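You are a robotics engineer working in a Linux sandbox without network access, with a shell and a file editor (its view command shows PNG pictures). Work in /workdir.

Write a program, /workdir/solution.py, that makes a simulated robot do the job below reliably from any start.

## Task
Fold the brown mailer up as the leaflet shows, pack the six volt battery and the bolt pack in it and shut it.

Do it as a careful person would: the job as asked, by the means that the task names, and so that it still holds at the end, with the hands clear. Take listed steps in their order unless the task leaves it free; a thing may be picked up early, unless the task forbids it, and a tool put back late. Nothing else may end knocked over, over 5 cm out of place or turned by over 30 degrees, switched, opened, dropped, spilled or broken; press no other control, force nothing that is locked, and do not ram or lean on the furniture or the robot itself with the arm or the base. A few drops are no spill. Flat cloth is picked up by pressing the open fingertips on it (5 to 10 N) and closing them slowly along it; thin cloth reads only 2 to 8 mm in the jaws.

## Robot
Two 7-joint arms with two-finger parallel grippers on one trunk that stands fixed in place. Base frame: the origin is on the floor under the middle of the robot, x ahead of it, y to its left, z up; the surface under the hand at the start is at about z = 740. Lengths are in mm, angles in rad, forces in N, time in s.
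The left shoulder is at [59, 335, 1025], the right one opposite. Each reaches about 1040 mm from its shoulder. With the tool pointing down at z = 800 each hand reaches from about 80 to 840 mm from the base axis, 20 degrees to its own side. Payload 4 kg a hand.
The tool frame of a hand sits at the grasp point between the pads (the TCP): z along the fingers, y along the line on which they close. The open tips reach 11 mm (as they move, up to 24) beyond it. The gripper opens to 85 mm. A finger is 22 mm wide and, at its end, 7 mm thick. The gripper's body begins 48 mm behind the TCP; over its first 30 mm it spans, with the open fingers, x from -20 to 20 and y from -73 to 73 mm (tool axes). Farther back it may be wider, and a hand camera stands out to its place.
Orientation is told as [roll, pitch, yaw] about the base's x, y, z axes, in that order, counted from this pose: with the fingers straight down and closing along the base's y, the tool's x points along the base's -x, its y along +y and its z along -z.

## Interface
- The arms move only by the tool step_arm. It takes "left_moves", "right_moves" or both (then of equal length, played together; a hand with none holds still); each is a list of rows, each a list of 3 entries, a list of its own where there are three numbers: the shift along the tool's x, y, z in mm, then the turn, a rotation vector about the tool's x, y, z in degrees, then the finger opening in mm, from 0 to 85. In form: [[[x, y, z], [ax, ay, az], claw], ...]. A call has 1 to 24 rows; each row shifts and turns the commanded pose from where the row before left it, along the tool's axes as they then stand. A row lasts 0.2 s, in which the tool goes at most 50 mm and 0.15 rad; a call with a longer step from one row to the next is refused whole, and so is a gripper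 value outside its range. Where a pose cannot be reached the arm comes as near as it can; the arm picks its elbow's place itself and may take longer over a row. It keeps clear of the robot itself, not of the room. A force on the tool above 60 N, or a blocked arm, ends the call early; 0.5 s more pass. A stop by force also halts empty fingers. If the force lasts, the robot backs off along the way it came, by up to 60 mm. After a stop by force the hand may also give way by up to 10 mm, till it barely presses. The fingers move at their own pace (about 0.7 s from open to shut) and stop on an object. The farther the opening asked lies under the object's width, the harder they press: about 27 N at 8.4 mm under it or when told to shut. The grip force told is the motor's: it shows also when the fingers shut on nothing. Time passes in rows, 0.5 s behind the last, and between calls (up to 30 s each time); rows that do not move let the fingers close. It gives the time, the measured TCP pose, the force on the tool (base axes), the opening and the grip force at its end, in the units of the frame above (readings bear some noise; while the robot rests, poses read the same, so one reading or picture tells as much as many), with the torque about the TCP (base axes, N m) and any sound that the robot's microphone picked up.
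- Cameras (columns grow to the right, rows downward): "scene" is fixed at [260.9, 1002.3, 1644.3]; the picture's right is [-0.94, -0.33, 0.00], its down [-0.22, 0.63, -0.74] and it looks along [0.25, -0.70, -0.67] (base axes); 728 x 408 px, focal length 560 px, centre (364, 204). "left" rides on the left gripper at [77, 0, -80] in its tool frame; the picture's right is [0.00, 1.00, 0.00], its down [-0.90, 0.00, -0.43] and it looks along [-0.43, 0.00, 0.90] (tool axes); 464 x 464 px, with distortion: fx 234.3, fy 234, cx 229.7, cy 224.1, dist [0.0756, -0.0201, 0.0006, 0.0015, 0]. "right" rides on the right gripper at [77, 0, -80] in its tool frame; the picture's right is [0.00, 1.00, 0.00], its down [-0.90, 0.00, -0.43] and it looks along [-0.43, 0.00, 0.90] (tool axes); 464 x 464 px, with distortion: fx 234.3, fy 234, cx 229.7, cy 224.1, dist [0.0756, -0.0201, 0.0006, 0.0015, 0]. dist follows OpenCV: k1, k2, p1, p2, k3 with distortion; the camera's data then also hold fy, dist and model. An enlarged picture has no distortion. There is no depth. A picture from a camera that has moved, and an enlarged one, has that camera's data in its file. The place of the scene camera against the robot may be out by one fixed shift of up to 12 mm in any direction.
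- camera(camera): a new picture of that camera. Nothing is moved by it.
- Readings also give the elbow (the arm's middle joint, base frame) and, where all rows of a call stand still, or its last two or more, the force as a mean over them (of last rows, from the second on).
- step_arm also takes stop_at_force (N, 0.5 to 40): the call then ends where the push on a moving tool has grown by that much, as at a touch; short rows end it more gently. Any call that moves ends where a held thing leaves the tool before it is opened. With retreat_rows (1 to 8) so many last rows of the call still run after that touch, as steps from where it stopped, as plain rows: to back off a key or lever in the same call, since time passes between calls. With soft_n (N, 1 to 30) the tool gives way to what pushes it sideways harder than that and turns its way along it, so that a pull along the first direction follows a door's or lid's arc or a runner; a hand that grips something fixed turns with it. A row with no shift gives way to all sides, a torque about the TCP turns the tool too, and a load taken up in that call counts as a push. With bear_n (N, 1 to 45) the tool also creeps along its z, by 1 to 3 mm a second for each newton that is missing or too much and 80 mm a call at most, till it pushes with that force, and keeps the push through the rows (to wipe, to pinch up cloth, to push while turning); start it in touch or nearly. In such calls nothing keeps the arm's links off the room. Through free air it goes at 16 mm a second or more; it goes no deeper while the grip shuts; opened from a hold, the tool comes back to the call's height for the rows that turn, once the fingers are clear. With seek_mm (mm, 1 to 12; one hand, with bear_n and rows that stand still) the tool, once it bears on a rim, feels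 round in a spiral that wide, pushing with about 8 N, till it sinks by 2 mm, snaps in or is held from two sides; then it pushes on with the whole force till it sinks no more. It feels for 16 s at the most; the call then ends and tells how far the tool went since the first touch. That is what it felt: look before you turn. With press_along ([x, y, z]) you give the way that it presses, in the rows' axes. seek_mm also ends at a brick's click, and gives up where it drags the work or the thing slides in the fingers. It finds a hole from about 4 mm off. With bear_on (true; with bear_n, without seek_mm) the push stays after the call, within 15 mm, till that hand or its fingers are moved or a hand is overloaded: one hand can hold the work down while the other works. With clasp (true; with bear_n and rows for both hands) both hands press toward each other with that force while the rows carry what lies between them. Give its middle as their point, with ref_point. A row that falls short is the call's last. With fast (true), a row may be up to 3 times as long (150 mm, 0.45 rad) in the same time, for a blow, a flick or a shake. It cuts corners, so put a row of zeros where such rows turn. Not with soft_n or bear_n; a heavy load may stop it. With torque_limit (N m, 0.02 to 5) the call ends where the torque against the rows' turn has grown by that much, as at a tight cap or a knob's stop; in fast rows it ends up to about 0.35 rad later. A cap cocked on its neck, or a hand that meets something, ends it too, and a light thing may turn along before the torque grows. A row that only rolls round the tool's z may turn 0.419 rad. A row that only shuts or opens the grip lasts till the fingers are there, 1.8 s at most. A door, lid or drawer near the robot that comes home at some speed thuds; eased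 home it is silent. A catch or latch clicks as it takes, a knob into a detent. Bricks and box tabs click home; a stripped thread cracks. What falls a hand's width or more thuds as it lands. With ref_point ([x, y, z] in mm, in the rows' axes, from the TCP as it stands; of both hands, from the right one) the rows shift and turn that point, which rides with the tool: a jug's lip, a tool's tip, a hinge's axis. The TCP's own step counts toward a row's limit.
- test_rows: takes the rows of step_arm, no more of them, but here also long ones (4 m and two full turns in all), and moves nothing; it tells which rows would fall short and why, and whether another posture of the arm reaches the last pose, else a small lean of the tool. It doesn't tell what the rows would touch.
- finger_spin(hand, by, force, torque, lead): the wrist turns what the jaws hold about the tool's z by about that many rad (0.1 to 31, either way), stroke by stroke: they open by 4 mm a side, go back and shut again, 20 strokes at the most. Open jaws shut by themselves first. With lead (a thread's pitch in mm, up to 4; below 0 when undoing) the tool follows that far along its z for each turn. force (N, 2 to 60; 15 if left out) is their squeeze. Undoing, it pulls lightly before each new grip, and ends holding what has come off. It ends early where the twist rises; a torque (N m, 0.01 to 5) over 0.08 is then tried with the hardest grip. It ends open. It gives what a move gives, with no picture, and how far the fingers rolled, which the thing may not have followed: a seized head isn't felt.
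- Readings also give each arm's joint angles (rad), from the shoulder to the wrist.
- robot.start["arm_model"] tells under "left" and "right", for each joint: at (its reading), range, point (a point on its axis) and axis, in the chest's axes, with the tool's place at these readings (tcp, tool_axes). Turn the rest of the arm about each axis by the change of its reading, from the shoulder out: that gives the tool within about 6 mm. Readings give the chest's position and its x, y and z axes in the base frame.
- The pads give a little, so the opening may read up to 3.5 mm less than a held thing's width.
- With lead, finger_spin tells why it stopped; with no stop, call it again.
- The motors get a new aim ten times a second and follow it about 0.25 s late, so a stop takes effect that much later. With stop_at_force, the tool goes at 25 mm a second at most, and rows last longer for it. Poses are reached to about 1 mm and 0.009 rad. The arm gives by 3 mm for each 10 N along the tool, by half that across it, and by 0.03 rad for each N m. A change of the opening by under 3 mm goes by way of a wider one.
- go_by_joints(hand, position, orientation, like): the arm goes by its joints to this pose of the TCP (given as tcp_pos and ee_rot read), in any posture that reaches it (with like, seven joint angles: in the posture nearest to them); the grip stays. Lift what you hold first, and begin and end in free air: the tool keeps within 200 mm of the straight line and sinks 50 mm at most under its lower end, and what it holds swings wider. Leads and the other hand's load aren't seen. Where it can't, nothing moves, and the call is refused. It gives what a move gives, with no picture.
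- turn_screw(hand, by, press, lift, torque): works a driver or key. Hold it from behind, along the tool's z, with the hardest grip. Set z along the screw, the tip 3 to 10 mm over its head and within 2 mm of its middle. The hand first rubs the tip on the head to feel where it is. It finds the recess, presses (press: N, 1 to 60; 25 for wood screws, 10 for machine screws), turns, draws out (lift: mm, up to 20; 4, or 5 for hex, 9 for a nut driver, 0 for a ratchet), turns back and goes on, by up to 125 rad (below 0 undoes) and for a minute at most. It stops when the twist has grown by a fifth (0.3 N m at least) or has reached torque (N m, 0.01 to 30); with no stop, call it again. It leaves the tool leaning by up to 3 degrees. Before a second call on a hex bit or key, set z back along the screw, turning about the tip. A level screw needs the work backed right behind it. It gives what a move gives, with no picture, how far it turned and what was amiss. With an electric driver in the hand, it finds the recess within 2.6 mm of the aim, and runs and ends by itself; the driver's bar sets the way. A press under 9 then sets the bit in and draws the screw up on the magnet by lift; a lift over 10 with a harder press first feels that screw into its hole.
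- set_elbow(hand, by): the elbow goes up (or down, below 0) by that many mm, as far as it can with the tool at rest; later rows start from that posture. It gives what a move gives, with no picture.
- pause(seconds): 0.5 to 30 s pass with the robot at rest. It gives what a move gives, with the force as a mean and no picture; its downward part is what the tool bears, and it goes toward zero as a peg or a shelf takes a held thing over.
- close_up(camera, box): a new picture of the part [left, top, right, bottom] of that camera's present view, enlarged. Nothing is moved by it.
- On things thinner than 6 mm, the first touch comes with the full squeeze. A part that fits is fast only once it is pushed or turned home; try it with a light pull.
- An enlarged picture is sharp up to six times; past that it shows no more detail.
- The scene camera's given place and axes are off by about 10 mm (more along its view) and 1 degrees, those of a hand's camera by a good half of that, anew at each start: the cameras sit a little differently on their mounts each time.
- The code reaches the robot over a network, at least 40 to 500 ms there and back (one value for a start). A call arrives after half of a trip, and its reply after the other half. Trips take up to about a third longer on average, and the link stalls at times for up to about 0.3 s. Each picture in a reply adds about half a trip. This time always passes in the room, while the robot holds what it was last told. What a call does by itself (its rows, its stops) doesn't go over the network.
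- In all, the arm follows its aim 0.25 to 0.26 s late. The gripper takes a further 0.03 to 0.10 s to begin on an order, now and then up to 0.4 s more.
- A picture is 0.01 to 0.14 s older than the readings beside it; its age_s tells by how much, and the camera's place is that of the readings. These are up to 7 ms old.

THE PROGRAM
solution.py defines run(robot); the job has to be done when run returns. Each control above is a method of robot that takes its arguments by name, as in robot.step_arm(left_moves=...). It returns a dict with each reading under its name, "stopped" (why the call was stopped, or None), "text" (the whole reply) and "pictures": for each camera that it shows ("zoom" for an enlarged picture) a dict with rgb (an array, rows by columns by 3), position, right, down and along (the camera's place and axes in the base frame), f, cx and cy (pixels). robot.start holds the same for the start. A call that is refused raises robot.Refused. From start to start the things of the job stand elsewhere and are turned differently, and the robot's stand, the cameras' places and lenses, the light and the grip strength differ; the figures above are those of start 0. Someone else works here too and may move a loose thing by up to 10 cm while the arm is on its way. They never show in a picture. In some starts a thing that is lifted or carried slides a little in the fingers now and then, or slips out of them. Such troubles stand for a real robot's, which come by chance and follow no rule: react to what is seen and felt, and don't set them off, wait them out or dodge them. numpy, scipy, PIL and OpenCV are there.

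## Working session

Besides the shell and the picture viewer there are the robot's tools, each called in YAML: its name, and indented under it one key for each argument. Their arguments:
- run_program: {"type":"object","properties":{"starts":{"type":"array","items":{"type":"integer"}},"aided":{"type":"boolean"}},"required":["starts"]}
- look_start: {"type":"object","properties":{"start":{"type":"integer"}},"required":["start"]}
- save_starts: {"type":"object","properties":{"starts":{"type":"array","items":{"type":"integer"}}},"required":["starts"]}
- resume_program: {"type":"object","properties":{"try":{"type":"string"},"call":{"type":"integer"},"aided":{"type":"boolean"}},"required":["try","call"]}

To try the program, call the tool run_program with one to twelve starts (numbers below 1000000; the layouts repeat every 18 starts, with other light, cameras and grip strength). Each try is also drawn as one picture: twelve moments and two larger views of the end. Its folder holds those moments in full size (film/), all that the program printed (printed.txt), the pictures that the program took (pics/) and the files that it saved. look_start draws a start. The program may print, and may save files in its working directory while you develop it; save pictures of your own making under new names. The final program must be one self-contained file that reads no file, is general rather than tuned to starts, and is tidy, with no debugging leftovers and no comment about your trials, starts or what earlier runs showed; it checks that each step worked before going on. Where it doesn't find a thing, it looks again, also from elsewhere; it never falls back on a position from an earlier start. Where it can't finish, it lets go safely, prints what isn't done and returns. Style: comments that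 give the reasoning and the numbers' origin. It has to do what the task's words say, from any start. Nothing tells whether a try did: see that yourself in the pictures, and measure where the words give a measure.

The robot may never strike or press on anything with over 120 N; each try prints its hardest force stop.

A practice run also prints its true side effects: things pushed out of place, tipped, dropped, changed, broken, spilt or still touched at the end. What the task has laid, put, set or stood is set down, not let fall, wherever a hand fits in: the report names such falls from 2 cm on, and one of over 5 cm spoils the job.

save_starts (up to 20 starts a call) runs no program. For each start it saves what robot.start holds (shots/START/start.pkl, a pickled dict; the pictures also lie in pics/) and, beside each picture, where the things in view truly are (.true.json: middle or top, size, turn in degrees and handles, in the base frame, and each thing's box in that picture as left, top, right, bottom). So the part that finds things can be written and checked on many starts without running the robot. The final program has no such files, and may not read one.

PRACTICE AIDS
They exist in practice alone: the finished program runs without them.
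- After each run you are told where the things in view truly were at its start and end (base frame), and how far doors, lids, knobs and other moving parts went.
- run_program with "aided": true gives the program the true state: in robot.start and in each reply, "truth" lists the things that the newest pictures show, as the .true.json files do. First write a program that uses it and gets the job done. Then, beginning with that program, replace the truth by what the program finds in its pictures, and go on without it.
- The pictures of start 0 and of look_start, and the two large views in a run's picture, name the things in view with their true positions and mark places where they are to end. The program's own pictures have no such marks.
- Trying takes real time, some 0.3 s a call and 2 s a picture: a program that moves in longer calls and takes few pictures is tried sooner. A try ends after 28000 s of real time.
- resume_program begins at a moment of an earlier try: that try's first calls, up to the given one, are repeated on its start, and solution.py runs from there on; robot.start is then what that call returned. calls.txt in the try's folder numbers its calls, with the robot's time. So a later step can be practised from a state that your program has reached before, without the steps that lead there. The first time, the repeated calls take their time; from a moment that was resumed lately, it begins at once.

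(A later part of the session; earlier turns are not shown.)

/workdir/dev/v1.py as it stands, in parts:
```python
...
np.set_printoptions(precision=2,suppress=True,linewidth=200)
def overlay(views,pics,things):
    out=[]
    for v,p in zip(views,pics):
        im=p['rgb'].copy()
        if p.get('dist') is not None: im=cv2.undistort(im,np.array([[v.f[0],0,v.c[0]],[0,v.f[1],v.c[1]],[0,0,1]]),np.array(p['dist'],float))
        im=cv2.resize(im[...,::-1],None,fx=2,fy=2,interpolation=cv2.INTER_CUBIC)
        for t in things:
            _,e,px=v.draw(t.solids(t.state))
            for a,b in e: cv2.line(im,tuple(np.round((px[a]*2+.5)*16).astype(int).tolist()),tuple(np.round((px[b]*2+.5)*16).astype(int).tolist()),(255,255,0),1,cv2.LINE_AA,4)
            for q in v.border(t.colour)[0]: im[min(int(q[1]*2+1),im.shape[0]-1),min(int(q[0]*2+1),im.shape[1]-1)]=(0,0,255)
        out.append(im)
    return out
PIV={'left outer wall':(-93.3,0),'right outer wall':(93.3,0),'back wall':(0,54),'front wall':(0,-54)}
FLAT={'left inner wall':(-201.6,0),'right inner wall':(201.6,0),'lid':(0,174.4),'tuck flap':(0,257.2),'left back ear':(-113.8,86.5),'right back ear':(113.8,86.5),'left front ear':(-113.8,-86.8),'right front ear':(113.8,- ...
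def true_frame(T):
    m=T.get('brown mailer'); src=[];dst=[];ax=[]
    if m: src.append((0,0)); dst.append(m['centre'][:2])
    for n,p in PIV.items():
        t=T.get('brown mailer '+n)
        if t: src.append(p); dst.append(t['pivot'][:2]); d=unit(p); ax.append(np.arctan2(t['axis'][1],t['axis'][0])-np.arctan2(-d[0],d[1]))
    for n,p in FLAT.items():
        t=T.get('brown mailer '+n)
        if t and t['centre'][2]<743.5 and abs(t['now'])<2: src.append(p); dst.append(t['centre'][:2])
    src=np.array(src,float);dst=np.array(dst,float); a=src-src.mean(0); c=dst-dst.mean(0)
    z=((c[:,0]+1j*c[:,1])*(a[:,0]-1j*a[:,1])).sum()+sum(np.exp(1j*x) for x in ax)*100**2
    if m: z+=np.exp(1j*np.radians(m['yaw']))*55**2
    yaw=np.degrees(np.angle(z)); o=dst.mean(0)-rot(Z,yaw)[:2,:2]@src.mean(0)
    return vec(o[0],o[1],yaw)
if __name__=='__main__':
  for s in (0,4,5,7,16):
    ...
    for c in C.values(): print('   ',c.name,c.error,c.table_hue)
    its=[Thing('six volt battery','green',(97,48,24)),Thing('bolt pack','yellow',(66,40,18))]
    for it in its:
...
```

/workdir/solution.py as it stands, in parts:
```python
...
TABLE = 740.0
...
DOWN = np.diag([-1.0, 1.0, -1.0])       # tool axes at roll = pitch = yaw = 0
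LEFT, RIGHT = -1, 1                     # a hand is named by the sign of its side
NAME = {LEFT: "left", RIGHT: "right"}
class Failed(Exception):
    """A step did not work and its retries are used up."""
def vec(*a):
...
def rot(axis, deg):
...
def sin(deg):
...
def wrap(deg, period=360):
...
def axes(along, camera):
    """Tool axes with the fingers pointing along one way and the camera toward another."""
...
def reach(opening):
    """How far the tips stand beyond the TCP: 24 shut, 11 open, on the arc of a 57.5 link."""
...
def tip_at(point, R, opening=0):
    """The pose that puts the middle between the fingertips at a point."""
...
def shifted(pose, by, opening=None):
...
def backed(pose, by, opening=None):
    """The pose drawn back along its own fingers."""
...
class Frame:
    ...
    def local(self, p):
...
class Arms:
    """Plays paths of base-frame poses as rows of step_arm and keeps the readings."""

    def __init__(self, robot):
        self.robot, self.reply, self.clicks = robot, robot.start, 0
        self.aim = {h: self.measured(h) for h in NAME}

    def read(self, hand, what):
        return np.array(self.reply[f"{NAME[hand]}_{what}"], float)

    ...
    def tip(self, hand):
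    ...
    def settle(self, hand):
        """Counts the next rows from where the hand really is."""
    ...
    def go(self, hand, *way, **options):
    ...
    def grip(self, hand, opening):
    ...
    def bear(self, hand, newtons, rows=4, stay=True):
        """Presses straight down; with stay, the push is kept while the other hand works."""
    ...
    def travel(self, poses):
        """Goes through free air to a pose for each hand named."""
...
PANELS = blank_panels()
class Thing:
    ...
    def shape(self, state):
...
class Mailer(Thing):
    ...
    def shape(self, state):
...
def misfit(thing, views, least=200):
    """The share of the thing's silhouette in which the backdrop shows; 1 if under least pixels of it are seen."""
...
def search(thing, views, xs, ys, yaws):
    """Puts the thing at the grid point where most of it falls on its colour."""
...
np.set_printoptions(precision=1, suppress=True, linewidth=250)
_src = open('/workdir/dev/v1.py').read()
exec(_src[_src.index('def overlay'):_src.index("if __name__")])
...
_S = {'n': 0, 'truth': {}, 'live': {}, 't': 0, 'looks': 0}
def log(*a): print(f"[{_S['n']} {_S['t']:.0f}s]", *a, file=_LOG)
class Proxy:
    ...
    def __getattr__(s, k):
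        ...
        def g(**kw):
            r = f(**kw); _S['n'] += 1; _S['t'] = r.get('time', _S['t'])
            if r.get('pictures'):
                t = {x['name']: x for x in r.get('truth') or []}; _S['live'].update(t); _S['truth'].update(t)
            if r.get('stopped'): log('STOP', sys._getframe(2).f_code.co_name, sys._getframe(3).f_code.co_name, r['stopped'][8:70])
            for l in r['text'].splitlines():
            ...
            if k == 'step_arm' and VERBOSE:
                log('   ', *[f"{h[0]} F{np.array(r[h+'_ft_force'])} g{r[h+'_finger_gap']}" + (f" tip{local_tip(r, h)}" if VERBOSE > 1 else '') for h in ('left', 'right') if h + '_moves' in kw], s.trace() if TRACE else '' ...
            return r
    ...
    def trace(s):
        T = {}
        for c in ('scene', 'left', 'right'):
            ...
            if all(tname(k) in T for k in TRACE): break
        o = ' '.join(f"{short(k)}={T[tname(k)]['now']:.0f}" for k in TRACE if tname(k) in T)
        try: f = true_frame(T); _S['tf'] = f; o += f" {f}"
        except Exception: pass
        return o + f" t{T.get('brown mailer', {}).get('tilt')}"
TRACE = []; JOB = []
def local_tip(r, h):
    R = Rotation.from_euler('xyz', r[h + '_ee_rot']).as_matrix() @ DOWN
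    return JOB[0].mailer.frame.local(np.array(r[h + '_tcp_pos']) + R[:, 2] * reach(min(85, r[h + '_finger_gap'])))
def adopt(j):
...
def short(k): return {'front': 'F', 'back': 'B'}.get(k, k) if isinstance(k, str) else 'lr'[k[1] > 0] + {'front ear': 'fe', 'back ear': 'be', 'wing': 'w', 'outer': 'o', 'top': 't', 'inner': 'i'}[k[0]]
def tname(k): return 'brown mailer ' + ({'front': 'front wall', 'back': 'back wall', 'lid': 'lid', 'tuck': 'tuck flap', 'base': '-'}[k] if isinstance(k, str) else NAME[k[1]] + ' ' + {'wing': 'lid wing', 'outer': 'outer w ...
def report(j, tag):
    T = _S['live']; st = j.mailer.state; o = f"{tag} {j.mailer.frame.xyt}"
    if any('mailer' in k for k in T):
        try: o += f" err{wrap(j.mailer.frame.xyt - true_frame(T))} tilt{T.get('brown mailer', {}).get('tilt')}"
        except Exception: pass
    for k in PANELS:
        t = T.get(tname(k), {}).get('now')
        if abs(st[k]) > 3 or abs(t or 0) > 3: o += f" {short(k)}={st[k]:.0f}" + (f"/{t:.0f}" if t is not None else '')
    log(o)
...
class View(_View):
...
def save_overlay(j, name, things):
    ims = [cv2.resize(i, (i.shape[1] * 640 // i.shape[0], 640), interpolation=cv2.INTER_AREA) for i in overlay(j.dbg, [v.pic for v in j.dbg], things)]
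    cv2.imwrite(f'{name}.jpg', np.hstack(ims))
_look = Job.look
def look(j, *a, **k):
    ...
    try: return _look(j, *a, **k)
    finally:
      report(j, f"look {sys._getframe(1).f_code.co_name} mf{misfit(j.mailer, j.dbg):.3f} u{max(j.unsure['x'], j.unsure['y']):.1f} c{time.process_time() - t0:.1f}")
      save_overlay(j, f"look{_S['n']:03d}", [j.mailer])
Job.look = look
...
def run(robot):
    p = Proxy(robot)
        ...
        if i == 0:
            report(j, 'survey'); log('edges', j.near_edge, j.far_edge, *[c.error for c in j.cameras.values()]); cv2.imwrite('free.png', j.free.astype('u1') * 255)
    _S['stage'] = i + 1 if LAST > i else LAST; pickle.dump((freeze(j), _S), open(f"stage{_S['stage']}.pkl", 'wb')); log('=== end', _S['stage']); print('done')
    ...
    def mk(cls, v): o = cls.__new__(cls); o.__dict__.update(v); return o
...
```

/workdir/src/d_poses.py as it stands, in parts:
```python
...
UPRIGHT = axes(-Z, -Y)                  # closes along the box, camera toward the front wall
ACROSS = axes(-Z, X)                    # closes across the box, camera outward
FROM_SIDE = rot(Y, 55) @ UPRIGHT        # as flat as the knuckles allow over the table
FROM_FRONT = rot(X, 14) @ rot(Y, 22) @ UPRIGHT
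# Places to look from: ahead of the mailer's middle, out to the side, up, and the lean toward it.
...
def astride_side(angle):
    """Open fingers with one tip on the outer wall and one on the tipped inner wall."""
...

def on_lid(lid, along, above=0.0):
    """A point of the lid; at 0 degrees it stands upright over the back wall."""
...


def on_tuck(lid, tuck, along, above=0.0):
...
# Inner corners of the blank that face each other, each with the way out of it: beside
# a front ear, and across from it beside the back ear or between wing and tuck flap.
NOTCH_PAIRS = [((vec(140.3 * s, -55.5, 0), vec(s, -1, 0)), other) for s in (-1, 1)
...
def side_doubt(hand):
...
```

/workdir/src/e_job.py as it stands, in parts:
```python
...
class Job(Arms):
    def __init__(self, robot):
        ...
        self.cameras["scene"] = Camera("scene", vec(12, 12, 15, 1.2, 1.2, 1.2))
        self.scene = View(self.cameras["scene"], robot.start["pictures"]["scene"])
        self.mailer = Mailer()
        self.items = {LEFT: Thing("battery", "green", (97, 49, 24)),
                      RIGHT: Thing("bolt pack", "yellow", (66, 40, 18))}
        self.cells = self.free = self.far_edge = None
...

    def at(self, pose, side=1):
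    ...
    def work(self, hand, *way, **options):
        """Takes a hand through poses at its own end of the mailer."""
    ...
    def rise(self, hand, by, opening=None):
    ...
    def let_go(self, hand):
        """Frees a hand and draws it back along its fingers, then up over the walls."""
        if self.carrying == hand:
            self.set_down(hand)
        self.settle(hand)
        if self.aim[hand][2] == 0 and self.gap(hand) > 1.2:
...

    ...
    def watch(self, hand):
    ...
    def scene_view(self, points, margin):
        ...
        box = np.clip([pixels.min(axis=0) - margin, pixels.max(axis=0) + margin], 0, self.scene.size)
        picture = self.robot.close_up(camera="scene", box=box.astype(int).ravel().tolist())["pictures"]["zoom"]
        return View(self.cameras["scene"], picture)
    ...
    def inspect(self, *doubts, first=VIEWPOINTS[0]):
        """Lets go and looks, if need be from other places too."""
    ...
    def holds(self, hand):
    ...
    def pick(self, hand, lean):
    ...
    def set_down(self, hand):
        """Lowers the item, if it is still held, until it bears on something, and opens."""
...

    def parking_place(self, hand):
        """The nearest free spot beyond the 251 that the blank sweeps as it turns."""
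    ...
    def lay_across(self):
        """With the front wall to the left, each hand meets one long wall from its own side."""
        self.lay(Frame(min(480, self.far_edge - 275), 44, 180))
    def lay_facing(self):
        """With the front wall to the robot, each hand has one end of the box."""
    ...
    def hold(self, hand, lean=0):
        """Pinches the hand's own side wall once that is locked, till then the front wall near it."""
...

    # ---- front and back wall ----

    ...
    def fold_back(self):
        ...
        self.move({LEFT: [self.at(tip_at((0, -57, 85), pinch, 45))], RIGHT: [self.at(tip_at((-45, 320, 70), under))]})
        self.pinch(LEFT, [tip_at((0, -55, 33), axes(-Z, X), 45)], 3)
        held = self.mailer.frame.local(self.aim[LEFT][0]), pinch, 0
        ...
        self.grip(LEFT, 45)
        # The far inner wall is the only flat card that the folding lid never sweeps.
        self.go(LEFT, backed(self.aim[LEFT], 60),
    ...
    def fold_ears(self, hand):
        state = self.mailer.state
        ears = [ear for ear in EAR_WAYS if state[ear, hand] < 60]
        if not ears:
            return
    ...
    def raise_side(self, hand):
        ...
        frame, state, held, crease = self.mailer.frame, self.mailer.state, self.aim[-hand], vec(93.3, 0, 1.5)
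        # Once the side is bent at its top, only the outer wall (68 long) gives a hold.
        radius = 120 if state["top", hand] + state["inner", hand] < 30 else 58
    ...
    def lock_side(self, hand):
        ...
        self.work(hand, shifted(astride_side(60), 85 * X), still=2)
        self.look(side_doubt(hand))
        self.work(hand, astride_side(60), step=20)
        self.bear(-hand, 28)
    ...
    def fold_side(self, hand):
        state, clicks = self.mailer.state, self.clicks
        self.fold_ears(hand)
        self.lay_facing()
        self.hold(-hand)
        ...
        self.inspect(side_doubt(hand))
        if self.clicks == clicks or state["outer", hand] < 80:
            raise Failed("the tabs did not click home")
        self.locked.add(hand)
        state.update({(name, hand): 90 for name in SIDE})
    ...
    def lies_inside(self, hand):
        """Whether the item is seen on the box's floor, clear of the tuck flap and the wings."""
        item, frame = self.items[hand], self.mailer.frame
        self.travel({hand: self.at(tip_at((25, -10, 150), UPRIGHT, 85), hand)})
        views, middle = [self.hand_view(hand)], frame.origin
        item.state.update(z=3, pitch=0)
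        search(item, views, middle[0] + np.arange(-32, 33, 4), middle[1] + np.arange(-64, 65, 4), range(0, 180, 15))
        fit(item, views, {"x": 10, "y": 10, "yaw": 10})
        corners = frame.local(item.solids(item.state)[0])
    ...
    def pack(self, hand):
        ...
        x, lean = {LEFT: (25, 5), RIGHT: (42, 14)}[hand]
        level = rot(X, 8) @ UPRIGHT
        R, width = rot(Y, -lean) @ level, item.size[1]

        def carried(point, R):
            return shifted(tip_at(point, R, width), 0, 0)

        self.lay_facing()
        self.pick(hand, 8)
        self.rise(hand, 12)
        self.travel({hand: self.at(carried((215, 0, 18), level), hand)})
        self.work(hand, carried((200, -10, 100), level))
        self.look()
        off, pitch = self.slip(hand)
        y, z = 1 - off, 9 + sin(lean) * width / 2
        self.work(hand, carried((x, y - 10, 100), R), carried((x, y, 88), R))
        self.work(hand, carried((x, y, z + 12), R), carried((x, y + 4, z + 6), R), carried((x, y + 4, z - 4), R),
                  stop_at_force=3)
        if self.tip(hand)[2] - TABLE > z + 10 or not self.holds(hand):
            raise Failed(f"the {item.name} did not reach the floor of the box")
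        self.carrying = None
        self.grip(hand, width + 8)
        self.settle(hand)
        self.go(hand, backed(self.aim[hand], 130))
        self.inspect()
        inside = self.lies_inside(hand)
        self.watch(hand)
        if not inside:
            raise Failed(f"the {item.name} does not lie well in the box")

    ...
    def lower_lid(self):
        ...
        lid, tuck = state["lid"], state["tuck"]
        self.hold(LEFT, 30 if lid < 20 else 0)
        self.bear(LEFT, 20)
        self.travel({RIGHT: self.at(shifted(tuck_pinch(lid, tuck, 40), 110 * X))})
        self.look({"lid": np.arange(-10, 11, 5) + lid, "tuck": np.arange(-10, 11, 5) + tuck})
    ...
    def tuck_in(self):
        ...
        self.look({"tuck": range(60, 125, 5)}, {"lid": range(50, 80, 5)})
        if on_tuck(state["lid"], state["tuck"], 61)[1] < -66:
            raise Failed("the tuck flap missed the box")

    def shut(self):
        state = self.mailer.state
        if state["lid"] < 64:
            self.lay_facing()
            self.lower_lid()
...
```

```bash
cd /workdir; python3 - <<'E'
s=open('src/e_job.py').read()
def rep(a,b):
    global s
    assert s.count(a)==1,(s.count(a),a)
    s=s.replace(a,b)
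rep('''        if self.carrying == hand:
            self.set_down(hand)
''','''        if self.carrying == hand:
            self.put_back(hand)
''')
rep('''    def parking_place(self''','''    def over_box(self, point):
        return self.locked and np.all(abs(self.mailer.frame.local(point)[:2]) < (170, 110))

    def put_back(self, hand):
        """Sets down what the hand carries, beside the box rather than on it."""
        if self.holds(hand) and self.over_box(self.tip(hand)):
            self.rise(hand, max(0, TABLE + 100 - self.tip(hand)[2]))
            self.work(hand, carried(self.items[hand], (240, -10, 100)), carried(self.items[hand], (240, -10, 25)))
        self.set_down(hand)

    def parking_place(self''')
rep('''        level = rot(X, 8) @ UPRIGHT
        R, width = rot(Y, -lean) @ level, item.size[1]

        def carried(point, R):
            return shifted(tip_at(point, R, width), 0, 0)

        self.lay_facing()
        self.pick(hand, 8)
        self.rise(hand, 12)
        self.travel({hand: self.at(carried((215, 0, 18), level), hand)})
        self.work(hand, carried((200, -10, 100), level))
        self.look()
        off, pitch = self.slip(hand)
        y, z = 1 - off, 9 + sin(lean) * width / 2
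        self.work(hand, carried((x, y - 10, 100), R), carried((x, y, 88), R))
        self.work(hand, carried((x, y, z + 12), R), carried((x, y + 4, z + 6), R), carried((x, y + 4, z - 4), R),
                  stop_at_force=3)
''','''        if self.over_box(item.frame.origin) and self.lies_inside(hand):
            return
        self.lay_facing()
        self.pick(hand, PACK_LEAN)
        self.rise(hand, 12)
        self.travel({hand: self.at(carried(item, (215, 0, 18)), hand)})
        self.work(hand, carried(item, (200, -10, 100)))
        self.look()
        off, pitch = self.slip(hand)
        if abs(off) > 15 or abs(pitch) > 10:
            raise Failed(f"the {item.name} has slid in the fingers")
        y, z = 1 - off, 9 + sin(lean) * item.size[1] / 2
        self.work(hand, *[carried(item, p, lean) for p in ((x, y - 10, 100), (x, y, 88))])
        self.work(hand, *[carried(item, p, lean) for p in ((x, y, z + 12), (x, y + 4, z + 6), (x, y + 4, z - 4))],
                  stop_at_force=3)
''')
rep('''        self.grip(hand, width + 8)
        self.settle(hand)
        self.go(hand, backed(self.aim[hand], 130))
        self.inspect()
        inside = self.lies_inside(hand)
        self.watch(hand)
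        if not inside:
''','''        self.grip(hand, item.size[1] + 8)
        self.settle(hand)
        self.go(hand, backed(self.aim[hand], 130))
        if not self.lies_inside(hand):
''')
rep('''        item, frame = self.items[hand], self.mailer.frame
        self.travel({hand: self.at(tip_at((25, -10, 150), UPRIGHT, 85), hand)})
        views, middle = [self.hand_view(hand)], frame.origin
        item.state.update(z=3, pitch=0)
        search(item, views, middle[0] + np.arange(-32, 33, 4), middle[1] + np.arange(-64, 65, 4), range(0, 180, 15))
''','''        self.travel({hand: self.at(tip_at((25, -22, 150), UPRIGHT, 85), hand)})
        views = [self.hand_view(hand)]
        self.watch(hand)
        self.look()
        item, frame = self.items[hand], self.mailer.frame
        item.state.update(z=3, pitch=0)
        search(item, views, frame.xyt[0] + np.arange(-32, 33, 4), frame.xyt[1] + np.arange(-64, 65, 4), range(0, 180, 15))
''')
rep('''        state, clicks = self.mailer.state, self.clicks
        self.fold_ears(hand)
''','''        state = self.mailer.state
        self.fold_ears(hand)
''')
rep('''        if self.clicks == clicks or state["outer", hand] < 80:
            raise Failed("the tabs did not click home")
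''','''        if not self.clicks or state["outer", hand] < 80:
            raise Failed("the tabs did not click home")
        self.clicks = 0
''')
rep('''        self.look(side_doubt(hand))
        self.work(hand, astride_side(60), step=20)''','''        if self.look(side_doubt(hand))["outer", hand] < 30:
            raise Failed("the side does not stand up")
        self.work(hand, astride_side(60), step=20)''')
rep('''        self.hold(LEFT, 30 if lid < 20 else 0)
        self.bear(LEFT, 20)
''','''        if lid < 20:
            self.hold(LEFT, 30)
            self.bear(LEFT, 20)
''')
rep('''        if on_tuck(state["lid"], state["tuck"], 61)[1] < -66:
            raise Failed("the tuck flap missed the box")
''','''        if not self.tucked():
            raise Failed("the tuck flap missed the box")

    def tucked(self):
        """Outside the box the flap springs out far, so its edge tells."""
        _, y, z = on_tuck(self.mailer.state["lid"], self.mailer.state["tuck"], 61)
        return y > -68 and z < 68
''')
rep('''        if state["lid"] < 64:
''','''        if not self.tucked():
''')
rep("tip_at((0, -55, 33), axes(-Z, X), 45)","tip_at((0, -55, 33), ACROSS, 45)")
open('src/e_job.py','w').write(s)
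s=open('src/d_poses.py').read()
rep('''def on_lid(''','''def carried(item, point, lean=0):
    """An item held across the box with the tips at a point, the hand leaning to the front and inward."""
    return shifted(tip_at(point, rot(Y, -lean) @ rot(X, PACK_LEAN) @ UPRIGHT, item.size[1]), 0, 0)


def on_lid(''')
rep("FROM_FRONT =","PACK_LEAN = 8                           # keeps the gripper's body off the upright lid\nFROM_FRONT =")
open('src/d_poses.py','w').write(s)
E
cat > dev/hooks.py <<'E'


# ======== development hooks (never part of the final program) ========
import pickle, os, sys, time, traceback
np.set_printoptions(precision=1, suppress=True, linewidth=250)
_src = open('/workdir/dev/v1.py').read()
exec(_src[_src.index('def overlay'):_src.index("if __name__")])
_LOG = open('log.txt', 'w', buffering=1)
_S = {'n': 0, 'truth': {}, 'live': {}, 't': 0}
TRACE = []; JOB = []; VERBOSE = 1; LAST = 99
def log(*a): print(f"[{_S['n']} {_S['t']:.0f}s]", *a, file=_LOG)
def caller():
    f = sys._getframe(2)
    while f and f.f_code.co_name in ('g', 'move', 'go', 'work', 'travel', 'rise', '<listcomp>', 'look', 'traced'): f = f.f_back
    return f.f_code.co_name
class Proxy:
    def __init__(s, r): s.r = r; s.start = r.start; s.Refused = r.Refused
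    def __getattr__(s, k):
        f = getattr(s.r, k)
        def g(**kw):
            r = f(**kw); _S['n'] += 1; _S['t'] = r.get('time', _S['t'])
            if r.get('pictures'):
                t = {x['name']: x for x in r.get('truth') or []}; _S['live'].update(t); _S['truth'].update(t)
            if r.get('stopped'): log('STOP', caller(), r['stopped'][7:90])
            for l in r['text'].splitlines():
                if k not in ('camera', 'close_up') and not l.startswith(('left_', 'right_', 'chest', 'time', 'left ', 'right ', 'stopped', 'stops so')) and l != 'taken': log('TEXT', caller(), l[:200])
            if k == 'step_arm' and VERBOSE:
                log('  .', caller(), *[f"{h[0]} F{np.array(r[h+'_ft_force'])} g{r[h+'_finger_gap']} tip{local_tip(r, h)}" for h in ('left', 'right') if h + '_moves' in kw], s.trace() if TRACE and 'truth' in s.start else '')
            return r
        return g
    def trace(s):
        T = {}
        for c in ('scene', 'left', 'right'):
            T.update({x['name']: x for x in s.r.camera(camera=c).get('truth') or []}); _S['n'] += 1
            if all(tname(k) in T for k in TRACE[:2]): break
        o = '|T ' + ' '.join(f"{short(k)}={T[tname(k)]['now']:.0f}" for k in TRACE if tname(k) in T)
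        try: o += f" {true_frame(T)}"
        except Exception: pass
        return o + f" t{T.get('brown mailer', {}).get('tilt')}"
def local_tip(r, h):
    R = Rotation.from_euler('xyz', r[h + '_ee_rot']).as_matrix() @ DOWN
    return JOB[0].mailer.frame.local(np.array(r[h + '_tcp_pos']) + R[:, 2] * reach(min(85, r[h + '_finger_gap'])))
def short(k): return {'front': 'F', 'back': 'B'}.get(k, k) if isinstance(k, str) else 'lr'[k[1] > 0] + {'front ear': 'fe', 'back ear': 'be', 'wing': 'w', 'outer': 'o', 'top': 't', 'inner': 'i'}[k[0]]
def tname(k): return 'brown mailer ' + ({'front': 'front wall', 'back': 'back wall', 'lid': 'lid', 'tuck': 'tuck flap', 'base': '-'}[k] if isinstance(k, str) else NAME[k[1]] + ' ' + {'wing': 'lid wing', 'outer': 'outer wall', 'top': 'wall top', 'inner': 'inner wall'}.get(k[0], k[0]))
def report(j, tag):
    T = _S['live']; st = j.mailer.state; o = f"{tag} {j.mailer.frame.xyt}"
    if any('mailer' in k for k in T):
        try: o += f" err{wrap(j.mailer.frame.xyt - true_frame(T))} tilt{T.get('brown mailer', {}).get('tilt')}"
        except Exception: pass
    for k in PANELS:
        t = T.get(tname(k), {}).get('now')
        if abs(st[k]) > 3 or abs(t or 0) > 3: o += f" {short(k)}={st[k]:.0f}" + (f"/{t:.0f}" if t is not None else '')
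    log(o)
_View = View
class View(_View):
    def __init__(s, c, p): super().__init__(c, p); s.pic = p
_views = Job.views
def views(j, thing): j.dbg = _views(j, thing); return j.dbg
Job.views = views
_hv = Job.hand_view
def hand_view(j, h): j.last_view = _hv(j, h); j.__dict__.setdefault('hv', []).append(j.last_view); del j.hv[:-3]; return j.last_view
Job.hand_view = hand_view
def save_overlay(vs, name, things):
    ims = [cv2.resize(i, (i.shape[1] * 560 // i.shape[0], 560), interpolation=cv2.INTER_AREA) for i in overlay(vs, [v.pic for v in vs], things)]
    cv2.imwrite(f'{name}.jpg', np.hstack(ims))
_look = Job.look
def look(j, *a, **k):
    _S['live'] = {}; t0 = time.process_time(); ok = 'BAD'
    try: r = _look(j, *a, **k); ok = ''; return r
    finally:
      report(j, f"look{ok} {caller()} mf{misfit(j.mailer, j.dbg):.3f} c{time.process_time() - t0:.1f}")
      save_overlay(j.dbg, f"look{_S['n']:03d}", [j.mailer])
Job.look = look
def titem(h): return _S['live'].get({LEFT: 'six volt battery', RIGHT: 'bolt pack'}[h])
_find = Job.find
def find(j, h, *a, **k):
    _S['live'] = {}; r = _find(j, h, *a, **k); it = j.items[h]; t = titem(h)
    log('find', it.name, it.frame.xyt, t and wrap(it.frame.xyt - vec(*t['centre'][:2], t['yaw']), 180)); return r
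Job.find = find
_slip = Job.slip
def slip(j, h):
    _S['live'] = {}; r = _slip(j, h); t = titem(h); F = j.mailer.frame
    log('slip', np.array(r), t and (F.local(np.array(t['centre'])) - F.local(j.tip(h)), t['tilt'])); save_overlay([j.last_view], f"slip{_S['n']:03d}", [j.items[h]]); return r
Job.slip = slip
_li = Job.lies_inside
def lies_inside(j, h):
    r = _li(j, h); it = j.items[h]; t = _S['truth'].get({LEFT: 'six volt battery', RIGHT: 'bolt pack'}[h]); F = j.mailer.frame; v = j.hv[-3:-2]
    log('inside', r, F.local(it.frame.origin), f"{wrap(it.frame.yaw - F.yaw, 180):.0f} mf{misfit(it, v):.2f}", t and (F.local(np.array(t['centre'])), t['yaw'], t['tilt'])); save_overlay(v, f"inside{_S['n']:03d}", [it]); return r
Job.lies_inside = lies_inside
def traced(name, what):
    f = getattr(Job, name)
    def traced(j, *a):
        old = TRACE[:]; TRACE[:] = what(*a)
        try: return f(j, *a)
        finally: TRACE[:] = old
    setattr(Job, name, traced)
_complete = Job.complete
def complete(j, name, step):
    if not JOB: JOB.append(j)
    _S['stage'] = _S.get('stage', -1) + 1
    if _S['stage'] >= LAST: return False
    log(f"=== {_S['stage']} {name}")
    def logged():
        try: step()
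        except Exception as e:
            log('FAILED', name, repr(e), '' if isinstance(e, Failed) else traceback.format_exc()); raise
    r = _complete(j, name, logged)
    if _S['stage'] == 0 and r:
        report(j, 'survey'); log('edge', j.far_edge, *[c.error for c in j.cameras.values()]); cv2.imwrite('free.png', j.free.astype('u1') * 255)
    return r
Job.complete = complete
_run = run
def run(robot): _run(Proxy(robot)); log('=== end')
E
cat > dev/mk.sh <<'E'
#!/bin/bash
# usage: [X=dev/x.py] mk.sh [LAST]   dev build;  mk.sh final
cd /workdir
if [ "$1" = final ]; then cat src/[0a-e]_*.py > solution.py; else
(cat src/[0a-e]_*.py dev/hooks.py; echo "LAST=${1:-99}"; [ -n "$X" ] && cat $X) > solution.py; fi; python3 -m py_compile solution.py; python3 -m pyflakes solution.py 2>/dev/null | head -5
E
cat > dev/x.py <<'E'
traced('tuck_in', lambda: ['lid','tuck',('wing',-1),('wing',1),'front','back'])
traced('shut', lambda: ['lid','tuck',('wing',-1),('wing',1),'front','back'])
traced('lower_lid', lambda: [])
traced('inspect', lambda *a: [])
_insp=Job.inspect
del Job.inspect
E
cat > dev/x.py <<'E'
traced('tuck_in', lambda: ['lid','tuck',('wing',-1),('wing',1),'front','back'])
traced('shut', lambda: ['lid','tuck',('wing',-1),('wing',1),'front','back'])
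traced('lower_lid', lambda: [])
traced('lock_side', lambda h: [(n,h) for n in ('top','inner','outer','front ear','back ear')])
E
X=dev/x.py dev/mk.sh; cd /workdir/tmp && python3 -c "exec(open('../solution.py').read())"
```

```text
(no output)
```

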